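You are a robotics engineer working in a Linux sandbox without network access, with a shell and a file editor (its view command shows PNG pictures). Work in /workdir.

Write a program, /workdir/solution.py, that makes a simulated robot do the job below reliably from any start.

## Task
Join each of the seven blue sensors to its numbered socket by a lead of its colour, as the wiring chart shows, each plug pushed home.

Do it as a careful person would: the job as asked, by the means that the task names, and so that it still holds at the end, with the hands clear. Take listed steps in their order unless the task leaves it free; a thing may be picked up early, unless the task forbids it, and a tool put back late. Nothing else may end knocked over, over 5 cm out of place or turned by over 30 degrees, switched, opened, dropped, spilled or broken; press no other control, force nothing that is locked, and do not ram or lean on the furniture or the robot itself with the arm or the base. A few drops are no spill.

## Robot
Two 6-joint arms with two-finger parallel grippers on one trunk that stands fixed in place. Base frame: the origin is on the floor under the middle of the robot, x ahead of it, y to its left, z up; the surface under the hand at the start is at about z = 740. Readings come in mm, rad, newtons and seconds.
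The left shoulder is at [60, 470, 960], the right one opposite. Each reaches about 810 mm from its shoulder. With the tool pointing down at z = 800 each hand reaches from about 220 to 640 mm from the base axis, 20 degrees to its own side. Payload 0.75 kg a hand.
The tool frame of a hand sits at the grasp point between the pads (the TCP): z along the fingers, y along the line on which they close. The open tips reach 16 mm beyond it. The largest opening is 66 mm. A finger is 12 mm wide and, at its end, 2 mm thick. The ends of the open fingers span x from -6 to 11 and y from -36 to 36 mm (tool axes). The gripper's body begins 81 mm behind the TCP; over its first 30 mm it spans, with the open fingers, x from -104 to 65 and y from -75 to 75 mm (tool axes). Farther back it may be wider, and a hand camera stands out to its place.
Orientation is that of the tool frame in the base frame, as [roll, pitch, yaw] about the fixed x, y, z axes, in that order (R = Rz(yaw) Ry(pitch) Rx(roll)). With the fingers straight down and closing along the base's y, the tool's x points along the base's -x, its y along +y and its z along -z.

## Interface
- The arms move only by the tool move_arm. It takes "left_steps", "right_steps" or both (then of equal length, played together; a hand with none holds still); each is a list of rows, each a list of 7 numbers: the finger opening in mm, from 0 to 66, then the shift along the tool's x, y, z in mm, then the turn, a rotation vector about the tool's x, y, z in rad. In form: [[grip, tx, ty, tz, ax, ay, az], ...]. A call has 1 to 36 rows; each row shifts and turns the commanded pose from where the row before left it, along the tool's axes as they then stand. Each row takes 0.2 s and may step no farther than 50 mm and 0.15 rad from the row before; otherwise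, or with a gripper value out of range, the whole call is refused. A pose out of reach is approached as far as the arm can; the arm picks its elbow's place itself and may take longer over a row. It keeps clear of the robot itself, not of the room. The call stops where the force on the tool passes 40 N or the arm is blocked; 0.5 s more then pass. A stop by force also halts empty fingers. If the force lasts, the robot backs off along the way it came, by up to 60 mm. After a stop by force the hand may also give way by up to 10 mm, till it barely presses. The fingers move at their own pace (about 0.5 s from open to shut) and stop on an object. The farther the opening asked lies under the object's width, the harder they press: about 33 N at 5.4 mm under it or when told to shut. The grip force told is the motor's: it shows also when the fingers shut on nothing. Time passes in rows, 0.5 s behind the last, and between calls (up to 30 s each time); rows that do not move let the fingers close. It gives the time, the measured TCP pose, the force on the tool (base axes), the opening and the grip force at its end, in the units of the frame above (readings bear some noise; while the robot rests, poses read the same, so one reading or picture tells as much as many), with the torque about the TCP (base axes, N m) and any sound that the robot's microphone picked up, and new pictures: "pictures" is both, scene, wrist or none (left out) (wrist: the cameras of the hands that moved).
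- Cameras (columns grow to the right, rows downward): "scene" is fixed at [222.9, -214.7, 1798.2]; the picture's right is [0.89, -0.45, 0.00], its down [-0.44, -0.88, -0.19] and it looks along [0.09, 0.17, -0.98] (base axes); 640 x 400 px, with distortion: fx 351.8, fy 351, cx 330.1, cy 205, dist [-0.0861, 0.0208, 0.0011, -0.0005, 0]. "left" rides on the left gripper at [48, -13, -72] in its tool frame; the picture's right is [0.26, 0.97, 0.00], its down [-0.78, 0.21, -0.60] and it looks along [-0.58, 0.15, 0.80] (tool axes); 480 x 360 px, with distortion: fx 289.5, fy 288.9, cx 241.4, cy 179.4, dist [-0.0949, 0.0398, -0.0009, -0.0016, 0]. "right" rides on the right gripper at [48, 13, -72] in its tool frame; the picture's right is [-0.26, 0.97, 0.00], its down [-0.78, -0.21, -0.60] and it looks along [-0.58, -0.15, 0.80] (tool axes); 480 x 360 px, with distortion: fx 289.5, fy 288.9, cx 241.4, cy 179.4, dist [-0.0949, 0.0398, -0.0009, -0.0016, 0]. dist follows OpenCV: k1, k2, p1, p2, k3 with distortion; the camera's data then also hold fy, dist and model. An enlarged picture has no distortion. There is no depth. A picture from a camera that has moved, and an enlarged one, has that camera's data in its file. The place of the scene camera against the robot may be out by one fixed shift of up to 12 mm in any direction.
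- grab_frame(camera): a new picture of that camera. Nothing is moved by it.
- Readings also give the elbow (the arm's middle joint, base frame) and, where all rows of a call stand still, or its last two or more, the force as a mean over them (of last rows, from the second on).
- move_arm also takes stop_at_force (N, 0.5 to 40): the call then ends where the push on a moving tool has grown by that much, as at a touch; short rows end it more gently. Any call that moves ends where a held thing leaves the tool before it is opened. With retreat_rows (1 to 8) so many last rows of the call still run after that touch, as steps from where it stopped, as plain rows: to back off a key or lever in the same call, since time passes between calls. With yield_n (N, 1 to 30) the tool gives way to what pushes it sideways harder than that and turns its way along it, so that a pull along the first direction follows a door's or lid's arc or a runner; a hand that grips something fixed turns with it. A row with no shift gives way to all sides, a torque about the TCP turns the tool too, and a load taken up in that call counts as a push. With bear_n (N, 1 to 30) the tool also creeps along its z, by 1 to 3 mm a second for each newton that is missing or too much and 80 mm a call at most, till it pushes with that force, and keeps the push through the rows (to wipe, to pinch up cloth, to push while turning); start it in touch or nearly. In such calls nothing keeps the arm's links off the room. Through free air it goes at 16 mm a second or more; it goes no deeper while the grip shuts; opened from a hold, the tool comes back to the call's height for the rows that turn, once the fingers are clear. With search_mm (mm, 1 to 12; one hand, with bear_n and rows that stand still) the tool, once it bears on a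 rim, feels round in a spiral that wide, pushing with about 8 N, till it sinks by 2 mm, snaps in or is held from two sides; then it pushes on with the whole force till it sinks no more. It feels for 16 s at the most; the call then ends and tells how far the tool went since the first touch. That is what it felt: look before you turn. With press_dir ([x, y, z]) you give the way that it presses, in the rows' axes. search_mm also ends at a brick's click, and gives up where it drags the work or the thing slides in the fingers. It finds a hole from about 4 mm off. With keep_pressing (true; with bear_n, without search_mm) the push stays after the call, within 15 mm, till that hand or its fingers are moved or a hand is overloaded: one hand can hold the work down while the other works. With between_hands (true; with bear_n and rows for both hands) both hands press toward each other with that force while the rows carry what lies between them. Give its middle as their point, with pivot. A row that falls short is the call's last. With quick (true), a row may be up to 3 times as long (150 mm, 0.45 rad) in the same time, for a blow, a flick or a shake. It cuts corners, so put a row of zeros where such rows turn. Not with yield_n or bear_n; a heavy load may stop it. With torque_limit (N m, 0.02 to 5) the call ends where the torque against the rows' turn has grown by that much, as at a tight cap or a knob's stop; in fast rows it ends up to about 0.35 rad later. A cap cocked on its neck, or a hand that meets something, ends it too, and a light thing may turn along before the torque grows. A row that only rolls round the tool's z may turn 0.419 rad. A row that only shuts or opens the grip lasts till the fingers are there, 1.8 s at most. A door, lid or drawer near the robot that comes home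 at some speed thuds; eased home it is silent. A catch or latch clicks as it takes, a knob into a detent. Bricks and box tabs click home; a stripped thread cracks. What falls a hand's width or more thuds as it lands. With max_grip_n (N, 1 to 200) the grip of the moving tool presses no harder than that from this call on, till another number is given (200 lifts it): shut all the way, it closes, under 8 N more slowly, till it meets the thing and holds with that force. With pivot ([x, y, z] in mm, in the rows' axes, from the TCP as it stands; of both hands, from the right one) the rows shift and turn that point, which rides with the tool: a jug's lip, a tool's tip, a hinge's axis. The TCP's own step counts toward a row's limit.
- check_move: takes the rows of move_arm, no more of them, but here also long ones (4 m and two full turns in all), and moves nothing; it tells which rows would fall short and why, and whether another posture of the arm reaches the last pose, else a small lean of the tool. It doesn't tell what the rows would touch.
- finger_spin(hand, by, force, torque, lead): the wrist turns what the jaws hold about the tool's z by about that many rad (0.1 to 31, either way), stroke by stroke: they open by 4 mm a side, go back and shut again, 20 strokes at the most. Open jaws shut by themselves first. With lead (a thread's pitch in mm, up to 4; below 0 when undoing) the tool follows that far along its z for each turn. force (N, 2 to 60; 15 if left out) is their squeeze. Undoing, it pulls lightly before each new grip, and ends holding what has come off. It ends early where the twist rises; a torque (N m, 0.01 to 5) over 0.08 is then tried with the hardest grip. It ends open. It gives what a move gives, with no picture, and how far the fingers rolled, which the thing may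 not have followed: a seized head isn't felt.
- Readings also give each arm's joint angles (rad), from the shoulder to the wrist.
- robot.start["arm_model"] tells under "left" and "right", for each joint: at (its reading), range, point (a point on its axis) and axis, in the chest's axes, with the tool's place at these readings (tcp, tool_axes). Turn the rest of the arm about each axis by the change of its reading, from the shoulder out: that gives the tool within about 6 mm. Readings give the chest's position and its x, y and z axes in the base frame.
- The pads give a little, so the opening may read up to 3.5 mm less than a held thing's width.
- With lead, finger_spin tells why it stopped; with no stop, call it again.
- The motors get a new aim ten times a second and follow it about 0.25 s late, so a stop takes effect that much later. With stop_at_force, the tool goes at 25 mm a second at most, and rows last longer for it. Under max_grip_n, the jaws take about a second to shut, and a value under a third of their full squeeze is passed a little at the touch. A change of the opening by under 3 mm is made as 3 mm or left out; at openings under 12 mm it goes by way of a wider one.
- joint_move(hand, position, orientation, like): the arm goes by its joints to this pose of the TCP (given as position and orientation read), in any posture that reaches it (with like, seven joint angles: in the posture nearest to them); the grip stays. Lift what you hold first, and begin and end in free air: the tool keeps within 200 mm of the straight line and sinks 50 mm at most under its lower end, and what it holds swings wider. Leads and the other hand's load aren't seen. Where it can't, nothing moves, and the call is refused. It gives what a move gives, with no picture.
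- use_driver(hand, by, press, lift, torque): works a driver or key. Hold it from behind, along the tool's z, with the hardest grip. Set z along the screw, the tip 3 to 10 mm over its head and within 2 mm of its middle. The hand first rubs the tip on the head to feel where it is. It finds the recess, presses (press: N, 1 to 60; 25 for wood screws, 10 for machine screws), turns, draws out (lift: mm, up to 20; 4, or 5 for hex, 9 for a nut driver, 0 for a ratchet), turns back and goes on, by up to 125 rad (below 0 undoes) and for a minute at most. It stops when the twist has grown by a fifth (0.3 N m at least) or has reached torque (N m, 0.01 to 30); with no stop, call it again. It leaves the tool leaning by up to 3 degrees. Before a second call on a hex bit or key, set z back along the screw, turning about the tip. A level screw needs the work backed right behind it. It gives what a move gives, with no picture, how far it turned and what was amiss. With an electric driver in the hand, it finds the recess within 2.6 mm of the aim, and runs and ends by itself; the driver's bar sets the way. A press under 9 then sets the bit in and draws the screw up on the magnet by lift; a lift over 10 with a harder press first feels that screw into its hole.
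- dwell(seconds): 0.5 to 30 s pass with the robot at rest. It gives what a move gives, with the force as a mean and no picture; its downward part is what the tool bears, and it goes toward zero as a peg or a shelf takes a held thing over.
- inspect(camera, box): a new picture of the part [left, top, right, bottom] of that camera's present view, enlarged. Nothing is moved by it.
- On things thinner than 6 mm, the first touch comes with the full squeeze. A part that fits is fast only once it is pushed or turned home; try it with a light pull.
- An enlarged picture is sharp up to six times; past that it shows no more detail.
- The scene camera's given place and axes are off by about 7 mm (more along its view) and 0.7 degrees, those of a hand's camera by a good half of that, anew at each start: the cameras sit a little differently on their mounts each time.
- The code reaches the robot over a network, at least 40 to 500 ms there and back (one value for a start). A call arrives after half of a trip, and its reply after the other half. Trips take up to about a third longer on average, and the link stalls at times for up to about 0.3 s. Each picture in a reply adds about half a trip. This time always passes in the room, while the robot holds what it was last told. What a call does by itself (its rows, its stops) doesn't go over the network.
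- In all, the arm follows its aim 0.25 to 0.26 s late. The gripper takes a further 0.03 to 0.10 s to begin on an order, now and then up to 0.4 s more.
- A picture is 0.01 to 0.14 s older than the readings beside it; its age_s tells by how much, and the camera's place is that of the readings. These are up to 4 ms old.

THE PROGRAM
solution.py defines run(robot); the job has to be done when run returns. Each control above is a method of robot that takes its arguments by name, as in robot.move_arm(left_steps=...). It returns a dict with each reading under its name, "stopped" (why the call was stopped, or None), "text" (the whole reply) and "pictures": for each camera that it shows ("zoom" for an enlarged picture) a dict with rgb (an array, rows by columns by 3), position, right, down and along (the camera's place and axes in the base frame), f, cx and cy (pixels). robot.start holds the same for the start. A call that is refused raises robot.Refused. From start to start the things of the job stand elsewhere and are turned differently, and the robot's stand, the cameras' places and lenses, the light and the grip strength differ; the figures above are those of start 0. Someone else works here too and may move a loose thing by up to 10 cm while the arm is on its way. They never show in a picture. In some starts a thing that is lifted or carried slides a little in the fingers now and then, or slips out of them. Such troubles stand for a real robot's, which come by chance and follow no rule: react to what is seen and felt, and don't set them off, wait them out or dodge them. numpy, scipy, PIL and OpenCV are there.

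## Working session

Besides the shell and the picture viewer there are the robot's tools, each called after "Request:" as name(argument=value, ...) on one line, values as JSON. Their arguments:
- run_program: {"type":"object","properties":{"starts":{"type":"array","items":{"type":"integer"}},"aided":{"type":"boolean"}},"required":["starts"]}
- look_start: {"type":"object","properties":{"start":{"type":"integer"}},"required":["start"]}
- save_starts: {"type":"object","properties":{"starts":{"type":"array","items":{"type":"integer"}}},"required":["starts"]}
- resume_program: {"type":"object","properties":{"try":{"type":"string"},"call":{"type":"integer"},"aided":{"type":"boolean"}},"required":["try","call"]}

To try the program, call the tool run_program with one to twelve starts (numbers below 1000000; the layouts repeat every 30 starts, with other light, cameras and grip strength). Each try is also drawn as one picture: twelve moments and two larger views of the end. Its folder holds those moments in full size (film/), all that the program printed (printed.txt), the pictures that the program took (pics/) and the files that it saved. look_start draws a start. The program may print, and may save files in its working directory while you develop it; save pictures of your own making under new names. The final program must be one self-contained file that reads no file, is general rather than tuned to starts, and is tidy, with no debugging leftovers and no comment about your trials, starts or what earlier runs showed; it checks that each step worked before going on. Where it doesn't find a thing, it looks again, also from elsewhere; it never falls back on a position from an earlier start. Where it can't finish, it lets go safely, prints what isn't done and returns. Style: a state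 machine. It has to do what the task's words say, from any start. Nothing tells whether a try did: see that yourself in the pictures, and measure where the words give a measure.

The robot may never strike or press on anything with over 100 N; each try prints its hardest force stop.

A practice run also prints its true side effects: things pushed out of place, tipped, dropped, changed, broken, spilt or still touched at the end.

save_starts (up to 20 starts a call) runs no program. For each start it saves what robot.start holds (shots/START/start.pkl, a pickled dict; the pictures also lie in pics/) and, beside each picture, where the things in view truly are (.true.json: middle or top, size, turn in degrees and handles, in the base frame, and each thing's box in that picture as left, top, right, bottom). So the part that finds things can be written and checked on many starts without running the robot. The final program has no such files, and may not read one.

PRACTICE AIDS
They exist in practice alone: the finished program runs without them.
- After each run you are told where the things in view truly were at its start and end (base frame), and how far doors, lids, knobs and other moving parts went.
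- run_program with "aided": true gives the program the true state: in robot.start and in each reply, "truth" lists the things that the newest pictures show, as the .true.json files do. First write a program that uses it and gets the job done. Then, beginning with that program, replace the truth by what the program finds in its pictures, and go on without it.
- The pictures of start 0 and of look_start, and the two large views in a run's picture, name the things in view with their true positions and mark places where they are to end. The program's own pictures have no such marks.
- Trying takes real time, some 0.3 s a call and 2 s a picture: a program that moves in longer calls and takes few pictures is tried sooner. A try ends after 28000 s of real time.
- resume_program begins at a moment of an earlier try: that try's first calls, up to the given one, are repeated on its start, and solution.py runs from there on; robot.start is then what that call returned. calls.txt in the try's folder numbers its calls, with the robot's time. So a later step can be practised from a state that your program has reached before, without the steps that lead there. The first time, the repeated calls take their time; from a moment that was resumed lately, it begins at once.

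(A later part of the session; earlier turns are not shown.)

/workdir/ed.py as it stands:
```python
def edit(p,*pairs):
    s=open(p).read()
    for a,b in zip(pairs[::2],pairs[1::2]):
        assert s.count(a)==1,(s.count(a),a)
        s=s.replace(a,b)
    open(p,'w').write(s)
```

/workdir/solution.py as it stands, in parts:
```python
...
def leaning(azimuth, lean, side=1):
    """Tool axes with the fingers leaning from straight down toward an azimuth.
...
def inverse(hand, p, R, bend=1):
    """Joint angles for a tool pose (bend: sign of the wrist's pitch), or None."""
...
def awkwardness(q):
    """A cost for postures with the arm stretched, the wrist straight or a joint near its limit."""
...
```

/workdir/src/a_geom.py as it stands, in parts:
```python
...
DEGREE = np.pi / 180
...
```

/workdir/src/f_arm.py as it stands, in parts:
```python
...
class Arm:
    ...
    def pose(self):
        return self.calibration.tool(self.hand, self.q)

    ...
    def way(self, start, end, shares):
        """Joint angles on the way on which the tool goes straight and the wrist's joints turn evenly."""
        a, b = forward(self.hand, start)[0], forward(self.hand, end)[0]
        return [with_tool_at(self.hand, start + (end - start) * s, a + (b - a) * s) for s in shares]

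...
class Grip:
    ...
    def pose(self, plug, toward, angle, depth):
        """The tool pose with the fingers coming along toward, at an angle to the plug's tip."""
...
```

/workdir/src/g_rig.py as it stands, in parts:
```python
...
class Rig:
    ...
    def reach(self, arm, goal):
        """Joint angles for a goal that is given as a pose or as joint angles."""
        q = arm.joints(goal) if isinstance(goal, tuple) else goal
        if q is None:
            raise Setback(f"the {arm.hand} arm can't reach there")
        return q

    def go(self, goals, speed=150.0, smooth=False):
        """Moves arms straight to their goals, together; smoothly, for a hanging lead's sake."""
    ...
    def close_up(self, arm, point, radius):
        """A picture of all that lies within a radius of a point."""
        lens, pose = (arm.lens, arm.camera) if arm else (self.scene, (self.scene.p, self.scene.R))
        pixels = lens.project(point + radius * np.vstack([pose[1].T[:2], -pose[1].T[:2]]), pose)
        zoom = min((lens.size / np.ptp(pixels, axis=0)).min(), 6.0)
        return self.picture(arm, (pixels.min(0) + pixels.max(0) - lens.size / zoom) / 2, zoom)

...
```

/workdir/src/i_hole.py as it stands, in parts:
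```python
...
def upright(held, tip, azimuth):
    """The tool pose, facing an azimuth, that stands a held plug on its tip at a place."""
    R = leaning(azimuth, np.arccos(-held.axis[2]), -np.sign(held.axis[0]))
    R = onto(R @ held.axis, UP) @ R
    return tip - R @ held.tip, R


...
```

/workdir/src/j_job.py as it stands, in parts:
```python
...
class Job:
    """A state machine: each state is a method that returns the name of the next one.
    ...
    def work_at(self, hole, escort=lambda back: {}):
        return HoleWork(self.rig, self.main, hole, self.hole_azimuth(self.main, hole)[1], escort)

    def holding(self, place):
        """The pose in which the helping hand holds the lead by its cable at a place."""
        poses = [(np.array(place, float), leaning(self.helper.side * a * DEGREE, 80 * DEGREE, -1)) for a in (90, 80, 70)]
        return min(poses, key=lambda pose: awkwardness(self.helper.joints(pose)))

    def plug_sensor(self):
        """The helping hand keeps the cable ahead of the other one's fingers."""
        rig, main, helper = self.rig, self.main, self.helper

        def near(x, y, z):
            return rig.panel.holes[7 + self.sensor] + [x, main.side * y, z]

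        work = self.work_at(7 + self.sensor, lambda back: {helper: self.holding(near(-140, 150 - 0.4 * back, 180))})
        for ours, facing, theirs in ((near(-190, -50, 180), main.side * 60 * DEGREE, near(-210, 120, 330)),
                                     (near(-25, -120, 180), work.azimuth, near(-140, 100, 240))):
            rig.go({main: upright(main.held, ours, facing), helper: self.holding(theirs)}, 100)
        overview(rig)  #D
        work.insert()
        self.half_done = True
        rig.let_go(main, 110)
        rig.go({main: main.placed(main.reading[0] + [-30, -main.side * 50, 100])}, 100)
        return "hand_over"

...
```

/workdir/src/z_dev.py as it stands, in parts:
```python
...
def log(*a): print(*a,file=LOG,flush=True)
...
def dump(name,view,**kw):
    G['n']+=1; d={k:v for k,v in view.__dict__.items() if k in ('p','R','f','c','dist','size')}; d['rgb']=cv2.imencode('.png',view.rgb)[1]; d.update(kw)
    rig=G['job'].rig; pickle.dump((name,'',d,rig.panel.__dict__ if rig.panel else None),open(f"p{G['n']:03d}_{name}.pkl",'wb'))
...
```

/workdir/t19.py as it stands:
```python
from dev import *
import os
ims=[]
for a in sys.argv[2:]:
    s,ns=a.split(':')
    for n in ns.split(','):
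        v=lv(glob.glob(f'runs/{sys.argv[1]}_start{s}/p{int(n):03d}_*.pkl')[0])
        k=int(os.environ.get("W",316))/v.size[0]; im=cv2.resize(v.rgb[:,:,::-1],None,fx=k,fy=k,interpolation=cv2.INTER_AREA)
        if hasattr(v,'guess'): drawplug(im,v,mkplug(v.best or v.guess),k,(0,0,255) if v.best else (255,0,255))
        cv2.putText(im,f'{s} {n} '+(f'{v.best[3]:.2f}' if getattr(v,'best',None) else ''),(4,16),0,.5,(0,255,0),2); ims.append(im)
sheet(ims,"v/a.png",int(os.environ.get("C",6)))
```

View /workdir/v/a.png

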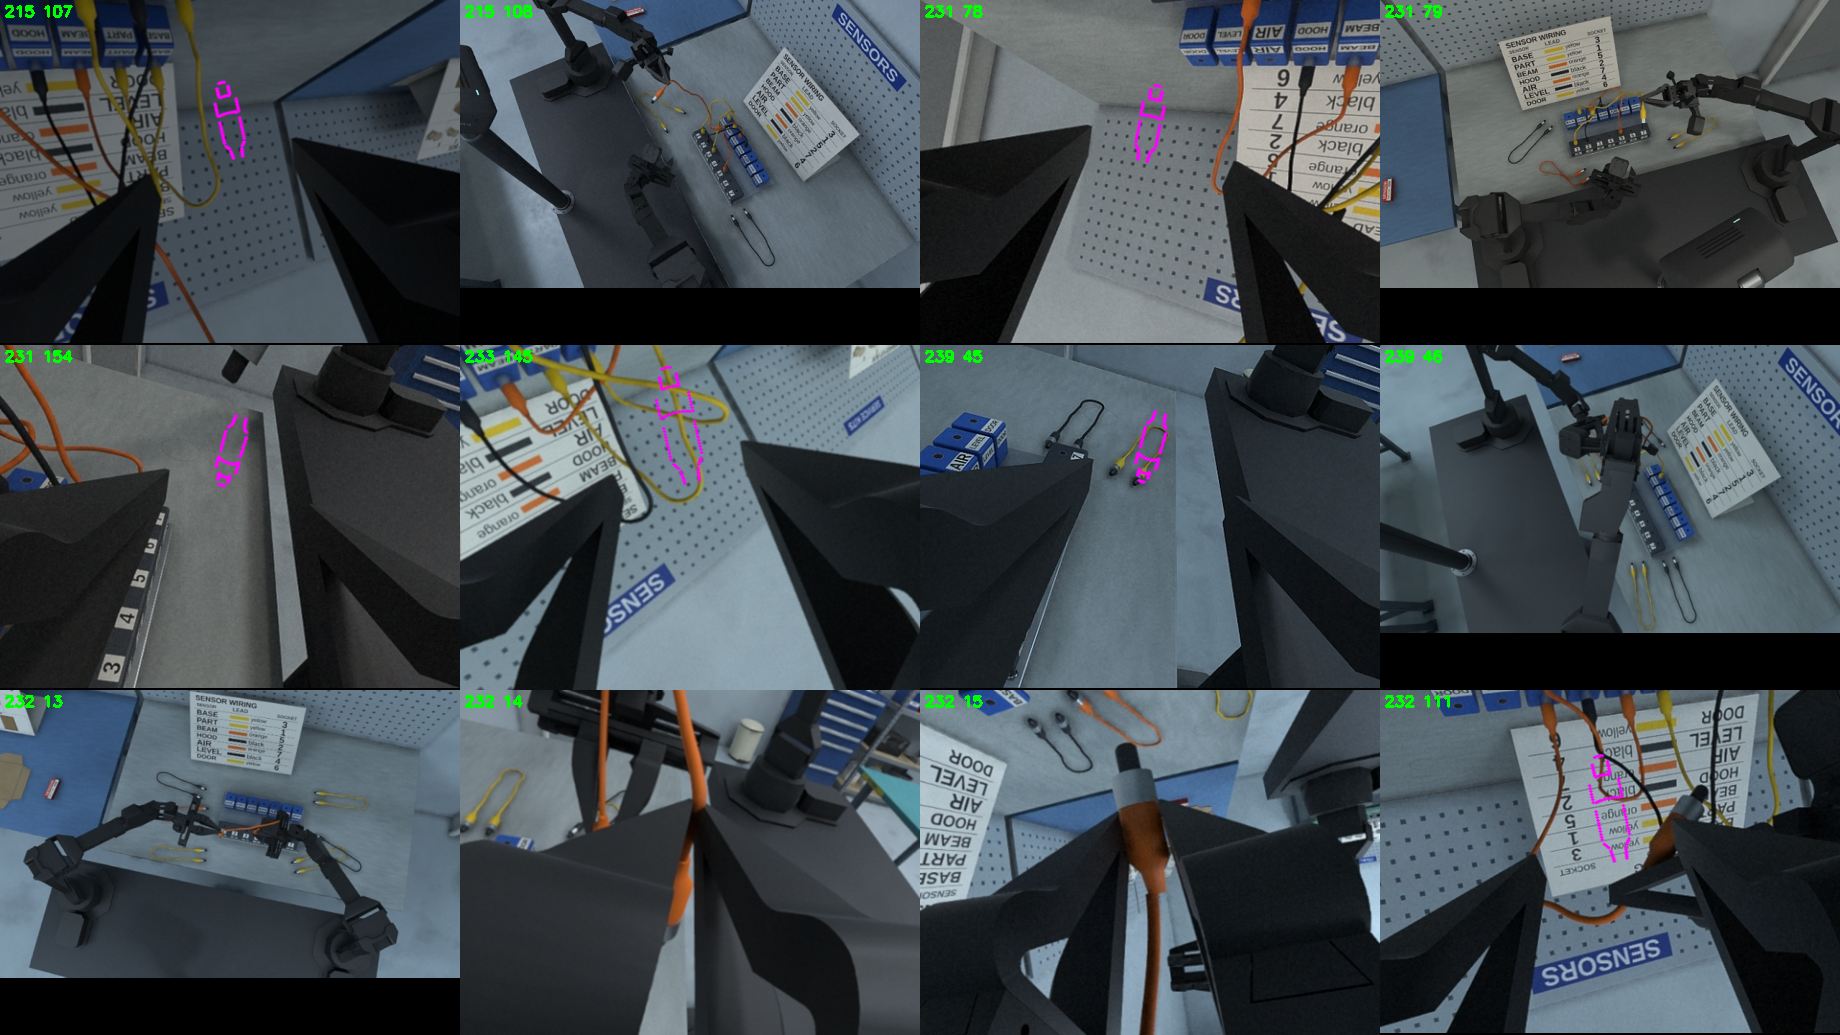

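```bash
cd /workdir && ./ev 061_start232 | head -32 | cut -c1-160; ./ev 058_start1027 | grep -B12 -A3 "SETBACK the arm was stopped" | grep -v "^leads\|^survey" | cut -c1-160 | tail -42; awk '/== take_hanging/{n++} n==1' runs/061_start232/log.txt | grep -v cand | head -20 | cut -c1-250
```

```text
== find_panel t0#0
== calibrate t9#6
== read_chart t67#32
== choose_lead t67#36
leads y2 o2<o1 y2<b9 b2<y1 b2 o2<o1 y2
survey 2.0 s001 o0.90 y0.90 o0.90 b0.90 y0.89 o0.89 b0.88 y0.88 o0.87 y0.86 b0.86 y0.85 y0.85 b0.85 b0.54 b0.54
CHOSE 2 right 2.0 0.0 E left 66.0 orange [358.6 164.7 747.2] [80.0 0.00 0.00] 22 157
== pick_up t67#42
shut left 2.7 [-62.7 -0.42 20.8] [0.98 -0.00 -0.17]
== draw_out t102#55
== hang_lead t105#57
== take_hanging t129#62
take 0.0 [0.82 0.57 0.00]
shut right 13.2 [29.9 -0.95 21.6] [-0.84 0.00 -0.54]
== plug_sensor t167#85
SETBACK the arm was stopped  | l [335.0 23.0 1081.0] 2.7 r [377.0 -96.0 979.0] 13.2    p015
== recover t183#91
== hang_lead t185#93
SETBACK the arm was stopped  | l [300.0 48.0 1087.0] 2.5 r [313.0 -90.0 973.0] 13.2    p018
== recover t187#97
== hang_lead t189#99
SETBACK the arm was stopped  | l [277.0 60.0 1090.0] 2.4 r [279.0 -90.0 974.0] 13.2    p021
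== recover t190#103
== hang_lead t192#105
== take_hanging t204#110
take 0.0 [0.82 0.57 0.00]
shut right 13.2 [27.3 1.12 22.1] [-0.84 -0.00 -0.55]
== plug_sensor t236#129
== hand_over t277#153
take 0.0 [0.94 0.34 0.00]
shut right 13.0 [27.2 0.59 21.8] [-0.85 -0.01 -0.53]
== plug_socket t298#168
CHOSE 2 right 8.0 0.0 E left 66.0 orange [414.6 185.4 747.2] [80.0 0.00 0.00]
== pick_up t479#262
SETBACK the plug isn't where it lay | l [446.0 129.0 799.0] 44.1 r [-142.0 -255.0 1087.0] 28.3    p050
== recover t513#267
== choose_lead t518#268
CHOSE 2 right 6.0 0.0  left 66.0 orange [418.6 146.7 747.2] [80.0 0.00 0.00]
== pick_up t527#277
shut left 3.1 [-57.9 4.1 30.3] [0.98 0.02 -0.18]
SETBACK the arm was stopped  | l [386.0 86.0 813.0] 0.0 r [-142.0 -255.0 1087.0] 28.3    p054
== recover t575#298
== choose_lead t581#302
CHOSE 2 right 9.0 0.0 E left 66.0 orange [464.5 140.1 747.2] [80.0 0.00 0.00]
== pick_up t589#311
shut left 2.4 [-61.3 0.62 20.5] [0.98 0.00 -0.18]
== draw_out t638#330
== hang_lead t642#332
== take_hanging t666#337
take 0.0 [0.82 0.57 0.00]
shut right 13.3 [29.2 1.18 22.6] [-0.84 0.00 -0.55]
== plug_sensor t703#357
SETBACK the arm was stopped  | l [285.0 36.0 1120.0] 2.4 r [305.0 -90.0 995.0] 13.3    p069
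== recover t715#362
== hang_lead t718#364
SETBACK the arm was stopped  | l [255.0 44.0 1112.0] 2.4 r [278.0 -89.0 991.0] 12.9    p072
== recover t719#368
== hang_lead t721#370
== take_hanging t732#375
take 0.0 [0.82 0.57 0.00]
shut right 13.3 [30.0 0.91 22.0] [-0.84 0.00 -0.55]
== plug_sensor t776#397
SETBACK the arm was stopped  | l [339.0 21.0 1072.0] 2.4 r [376.0 -107.0 990.0] 13.3    p086
== recover t793#403
== hang_lead t796#405
== take_hanging t807#410
== take_hanging t129#62
take 0.0 [0.82 0.57 0.00]
   p004
watch t136#65 [290.9 -7.6 935.3] [-0.09 -0.18 0.98] 0.98 [16.9 -9.4 -332.2]
   p005
watch t138#67 [299.4 -22.5 934.9] [-0.10 -0.13 0.99] 0.97 [25.5 -24.4 -332.7]
   p006
watch t143#69 [292.6 -15.7 935.2] [-0.09 -0.15 0.99] 0.98 [19.0 -17.7 -332.7]
   p007
watch t148#71 [296.8 -11.8 935.4] [-0.10 -0.16 0.98] 0.98 [23.5 -13.6 -332.5]
   p008
watch t153#73 [293.4 -18.2 935.9] [-0.10 -0.15 0.98] 0.93 [20.2 -20.0 -332.2]
   p009
watch t158#75 [294.7 -15.9 935.8] [-0.10 -0.15 0.98] 0.91 [21.5 -17.5 -332.6]
   p010
watch t160#77 [292.9 -17.1 936.0] [-0.11 -0.15 0.98] 0.97 [19.7 -18.8 -332.5]
   p011
watch t162#79 [292.8 -17.0 936.0] [-0.11 -0.16 0.98] 0.98 [19.8 -18.7 -332.5]
shut right 13.2 [29.9 -0.95 21.6] [-0.84 0.00 -0.54]
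   p012
```

```bash
cd /workdir && cat > src/zz_x.py <<'E'
def plug_sensor(self):
    rig, main, helper = self.rig, self.main, self.helper
    def near(x, y, z): return rig.panel.holes[7 + self.sensor] + [x, main.side * y, z]
    work = self.work_at(7 + self.sensor)
    def shot(): dump('s',rig.close_up(None,(main.pose[0]+helper.pose[0])/2,190))
    shot()
    for ours, facing, theirs in ((near(-190, -50, 180), main.side * 60 * DEGREE, near(-210, 120, 330)),
                                 (near(-25, -120, 180), work.azimuth, near(-140, 100, 240))):
        ends={main: rig.reach(main,upright(main.held, ours, facing)), helper: rig.reach(helper,self.holding(theirs))}
        ways={a:a.way(a.q,q,np.linspace(0,1,5)[1:]) for a,q in ends.items()}
        for k in range(4 if facing!=work.azimuth else 3):
            rig.go({a:ways[a][k] for a in ways},100); shot(); log(main.pose[0],helper.pose[0])
Job.plug_sensor=plug_sensor
E
./mk 0 061_start232 85
```

```text
runs/061_start232/c0085_plug_sensor.ck
2117 solution.py
```

Request:
resume_program(try="061_start232", call=85)

```text
start 232: the program ran to its end; ended at 257 s after 64 calls; force stops 1, the hardest at 40 N; side effects: io orange lead2 b is still touched; io orange lead2 is still touched; picture: runs/062_start232/film.png
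truly, at the start (base frame, mm): yellow sensor lead middle [279.0, 217.0, 743.0]; yellow plug middle [275.0, 101.0, 747.0], turned 7.0 degrees; yellow plug middle [315.0, 107.0, 747.0], turned -171.0 degrees; yellow sensor lead middle [386.0, -379.0, 743.0]; yellow plug middle [312.0, -289.0, 747.0], turned -155.0 degrees; yellow plug middle [349.0, -269.0, 747.0], turned 33.0 degrees; orange sensor lead middle [413.0, 301.0, 744.0]; orange plug middle [366.0, 191.0, 747.0], turned -15.0 degrees; orange plug middle [395.0, 194.0, 747.0], turned -25.0 degrees; black sensor lead middle [399.0, -441.0, 746.0]; black plug middle [418.0, -325.0, 747.0], turned 163.0 degrees; black plug middle [459.0, -342.0, 748.0], turned -180.0 degrees; orange sensor lead middle [458.0, 255.0, 744.0]; orange plug middle [443.0, 147.0, 747.0], turned -173.0 degrees; orange plug middle [483.0, 136.0, 747.0], turned -174.0 degrees; black sensor lead middle [571.0, 280.0, 743.0]
truly, at the end (base frame, mm): yellow sensor lead middle [279.0, 217.0, 743.0]; yellow plug middle [275.0, 101.0, 747.0], turned 7.0 degrees; yellow plug middle [315.0, 107.0, 747.0], turned -171.0 degrees; yellow sensor lead middle [386.0, -379.0, 743.0]; yellow plug middle [312.0, -289.0, 747.0], turned -155.0 degrees; yellow plug middle [349.0, -269.0, 747.0], turned 33.0 degrees; orange sensor lead middle [405.0, -82.0, 1084.0]; orange plug middle [376.0, 43.0, 1010.0], turned 74.0 degrees; orange plug middle [464.0, -160.0, 998.0], turned 67.0 degrees; black sensor lead middle [399.0, -441.0, 746.0]; black plug middle [418.0, -325.0, 747.0], turned 163.0 degrees; black plug middle [459.0, -342.0, 748.0], turned -180.0 degrees; orange sensor lead middle [439.0, 244.0, 743.0]; orange plug middle [484.0, 139.0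, 747.0], turned -171.0 degrees; black sensor lead middle [571.0, 280.0, 743.0]; black plug middle [529.0, 173.0, 747.0], turned -12.0 degrees
plug_sensor: the arm was stopped (stopped in row 7 (right hand): the arm was blocked; the commanded pose is now the measured one)
hang_lead: the arm was stopped (stopped in row 5 (right hand): the force on the tool passed its limit at 40 N (the readings are from after the stop); the commanded pose is now the measured one)
done [] t257#149 99
```

```bash
cd /workdir && head -14 runs/062_start232/log.txt | cut -c1-120; ls runs/062_start232 | grep "^p0" | head -12 | tr '\n' ' '; W=620 C=3 python3 t19.py 062 232:13,14,15,16,17,18
```

```text
== plug_sensor t0#85
[303.5 -41.0 956.7] [285.7 18.6 1230.6]
[316.8 -65.1 973.8] [300.2 33.1 1192.2]
[325.6 -83.0 990.6] [309.2 46.6 1153.8]
[316.0 -89.0 992.1] [295.1 44.1 1123.9]
[341.0 -97.7 988.3] [304.3 34.3 1105.0]
[368.2 -99.1 985.4] [326.8 26.5 1089.7]
NOTE t188#99 move_arm stopped in row 7 (right hand): the arm was blocked; the commanded pose is now the measured one ['s
SETBACK the arm was stopped (stopped in row 7 (right hand): the arm was blocked; the commanded pose is now the measured 
   p022
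== recover t188#102
== hang_lead t191#104
NOTE t192#105 move_arm stopped in row 5 (right hand): the force on the tool passed its limit at 40 N (the readings are f
SETBACK the arm was stopped (stopped in row 5 (right hand): the force on the tool passed its limit at 40 N (the readings
p013_s.pkl p014_s.pkl p015_s.pkl p016_s.pkl p017_s.pkl p018_s.pkl p019_s.pkl p020_x.pkl p021_x.pkl p022_x.pkl p023_x.pkl p024_x.pkl 
```

View /workdir/v/a.png

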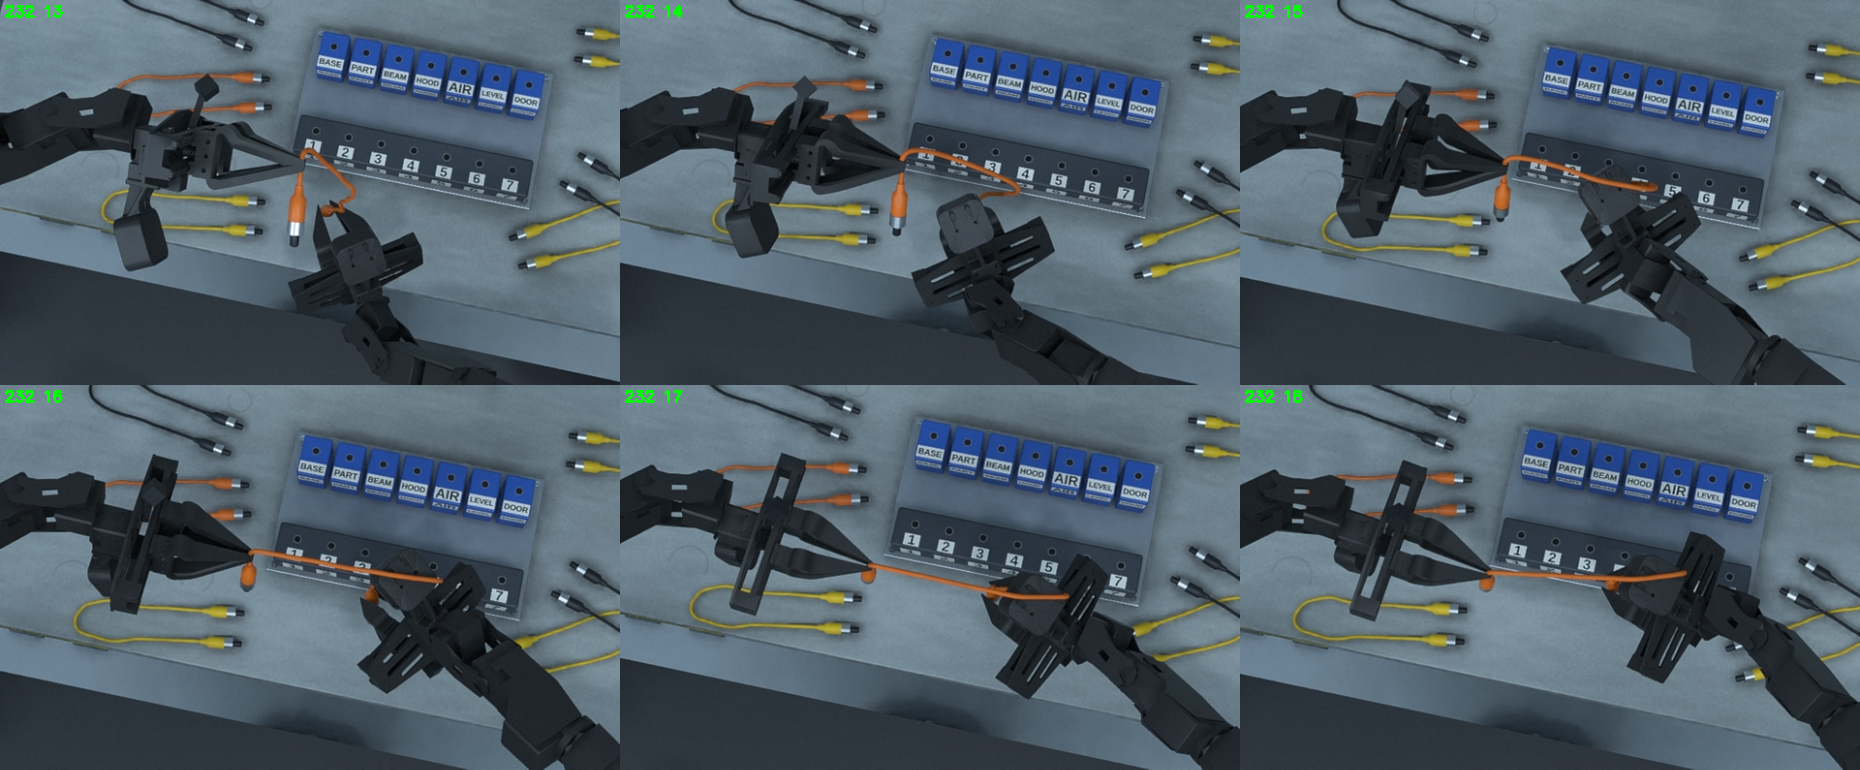

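```bash
cd /workdir && sed -i 's/near(-210, 120, 330)/near(-185, 140, 425)/; s/range(4 if facing!=work.azimuth else 3)/range(4)/' src/zz_x.py && ./mk 0 061_start232 85
```

```text
runs/061_start232/c0085_plug_sensor.ck
2117 solution.py
```

Request:
resume_program(try="061_start232", call=85)

```text
start 232: the program ran to its end; ended at 189 s after 18 calls; force stops 0; side effects: io orange lead2 b is still touched; io orange lead2 is still touched; picture: runs/063_start232/film.png
truly, at the start (base frame, mm): yellow sensor lead middle [279.0, 217.0, 743.0]; yellow plug middle [275.0, 101.0, 747.0], turned 7.0 degrees; yellow plug middle [315.0, 107.0, 747.0], turned -171.0 degrees; yellow sensor lead middle [386.0, -379.0, 743.0]; yellow plug middle [312.0, -289.0, 747.0], turned -155.0 degrees; yellow plug middle [349.0, -269.0, 747.0], turned 33.0 degrees; orange sensor lead middle [413.0, 301.0, 744.0]; orange plug middle [366.0, 191.0, 747.0], turned -15.0 degrees; orange plug middle [395.0, 194.0, 747.0], turned -25.0 degrees; black sensor lead middle [399.0, -441.0, 746.0]; black plug middle [418.0, -325.0, 747.0], turned 163.0 degrees; black plug middle [459.0, -342.0, 748.0], turned -180.0 degrees; orange sensor lead middle [458.0, 255.0, 744.0]; orange plug middle [443.0, 147.0, 747.0], turned -173.0 degrees; orange plug middle [483.0, 136.0, 747.0], turned -174.0 degrees; black sensor lead middle [571.0, 280.0, 743.0]
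truly, at the end (base frame, mm): yellow sensor lead middle [279.0, 217.0, 743.0]; yellow plug middle [275.0, 101.0, 747.0], turned 7.0 degrees; yellow plug middle [315.0, 107.0, 747.0], turned -171.0 degrees; yellow sensor lead middle [386.0, -379.0, 743.0]; yellow plug middle [312.0, -289.0, 747.0], turned -155.0 degrees; yellow plug middle [349.0, -269.0, 747.0], turned 33.0 degrees; orange sensor lead middle [429.0, -91.0, 1060.0]; orange plug middle [394.0, 39.0, 988.0], turned 89.0 degrees; orange plug middle [507.0, -177.0, 998.0], turned 28.0 degrees; black sensor lead middle [399.0, -441.0, 746.0]; black plug middle [418.0, -325.0, 747.0], turned 163.0 degrees; black plug middle [459.0, -342.0, 748.0], turned -180.0 degrees; orange sensor lead middle [439.0, 244.0, 743.0]; black sensor lead middle [571.0, 280.0, 743.0]; black plug middle [529.0, 173.0, 747.0], turned -12.0 degrees; black plug middle [568.0, 165.0, 747.0], turned 170.0 degrees
done [] t189#103 22
```

```bash
cd /workdir && head -10 runs/063_start232/log.txt | cut -c1-120;  W=460 C=4 python3 t19.py 063 232:14,15,16,17,18,19,20,21
```

```text
== plug_sensor t0#85
[303.4 -41.4 957.0] [292.8 22.3 1251.8]
[316.5 -65.0 973.8] [311.9 42.5 1240.7]
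[330.3 -86.7 991.2] [333.3 63.7 1226.1]
[343.2 -110.0 1008.2] [351.8 84.8 1214.2]
[383.3 -129.1 1005.4] [362.5 76.0 1164.4]
[425.6 -146.3 1004.7] [372.3 65.6 1119.6]
[469.4 -164.1 1005.9] [385.6 56.7 1073.3]
[510.2 -180.5 1005.1] [397.4 47.5 1027.7]
```

View /workdir/v/a.png

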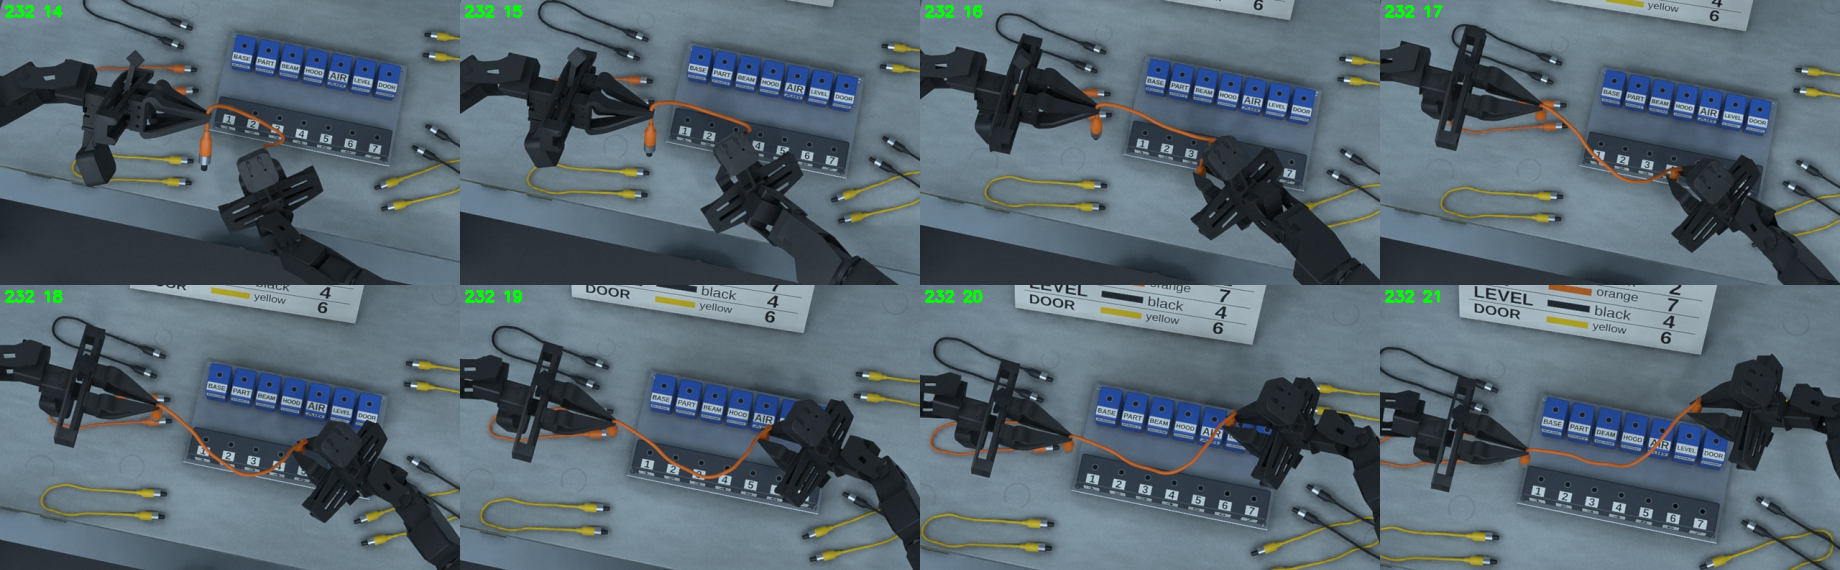

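```bash
cd /workdir && rm src/zz_x.py && python3 - <<'E'
from ed import edit
edit('src/j_job.py','''        """The helping hand keeps the cable ahead of the other one's fingers."""''',
'''        """The helping hand keeps the cable ahead of the other one's fingers. Coming from above, it
        keeps the cable nearly taut at first: a slack loop could catch on the other gripper's body."""''',
'''        for ours, facing, theirs in ((near(-190, -50, 180), main.side * 60 * DEGREE, near(-210, 120, 330)),
''','''        first = near(-180, 145, 430) if helper is self.keeper else near(-210, 120, 330)
        for ours, facing, theirs in ((near(-190, -50, 180), main.side * 60 * DEGREE, first),
''')
E
./mk 0 && cat > t41.py <<'E'
import solution as S, numpy as np
for hand,side in (('left',-1),('right',1)):
  ms=-side
  for rx in (370,420,470):
    out=[]
    for py in (-150,-100,0,50):
      for k in range(7):
        h=np.array([rx+115,py+(3-k)*44,792.])
        if ms*h[1]>120: continue
        p=h+[-180,ms*145,430]
        c=min(S.awkwardness(q if (q:=S.inverse(hand,p,S.leaning(side*a*S.DEGREE,80*S.DEGREE,-1))) is not None and (q>S.JOINT_LOW+.02).all() and (q<S.JOINT_HIGH-.02).all() else None) for a in (90,80,70))
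        out.append((round(h[1]),round(c,1)))
    print(hand,rx,[o for o in sorted(set(out)) if o[1]>0.5])
E
python3 t41.py
```

```text
2106 solution.py
left 370 []
left 420 []
left 470 []
right 370 []
right 420 []
right 470 []
```

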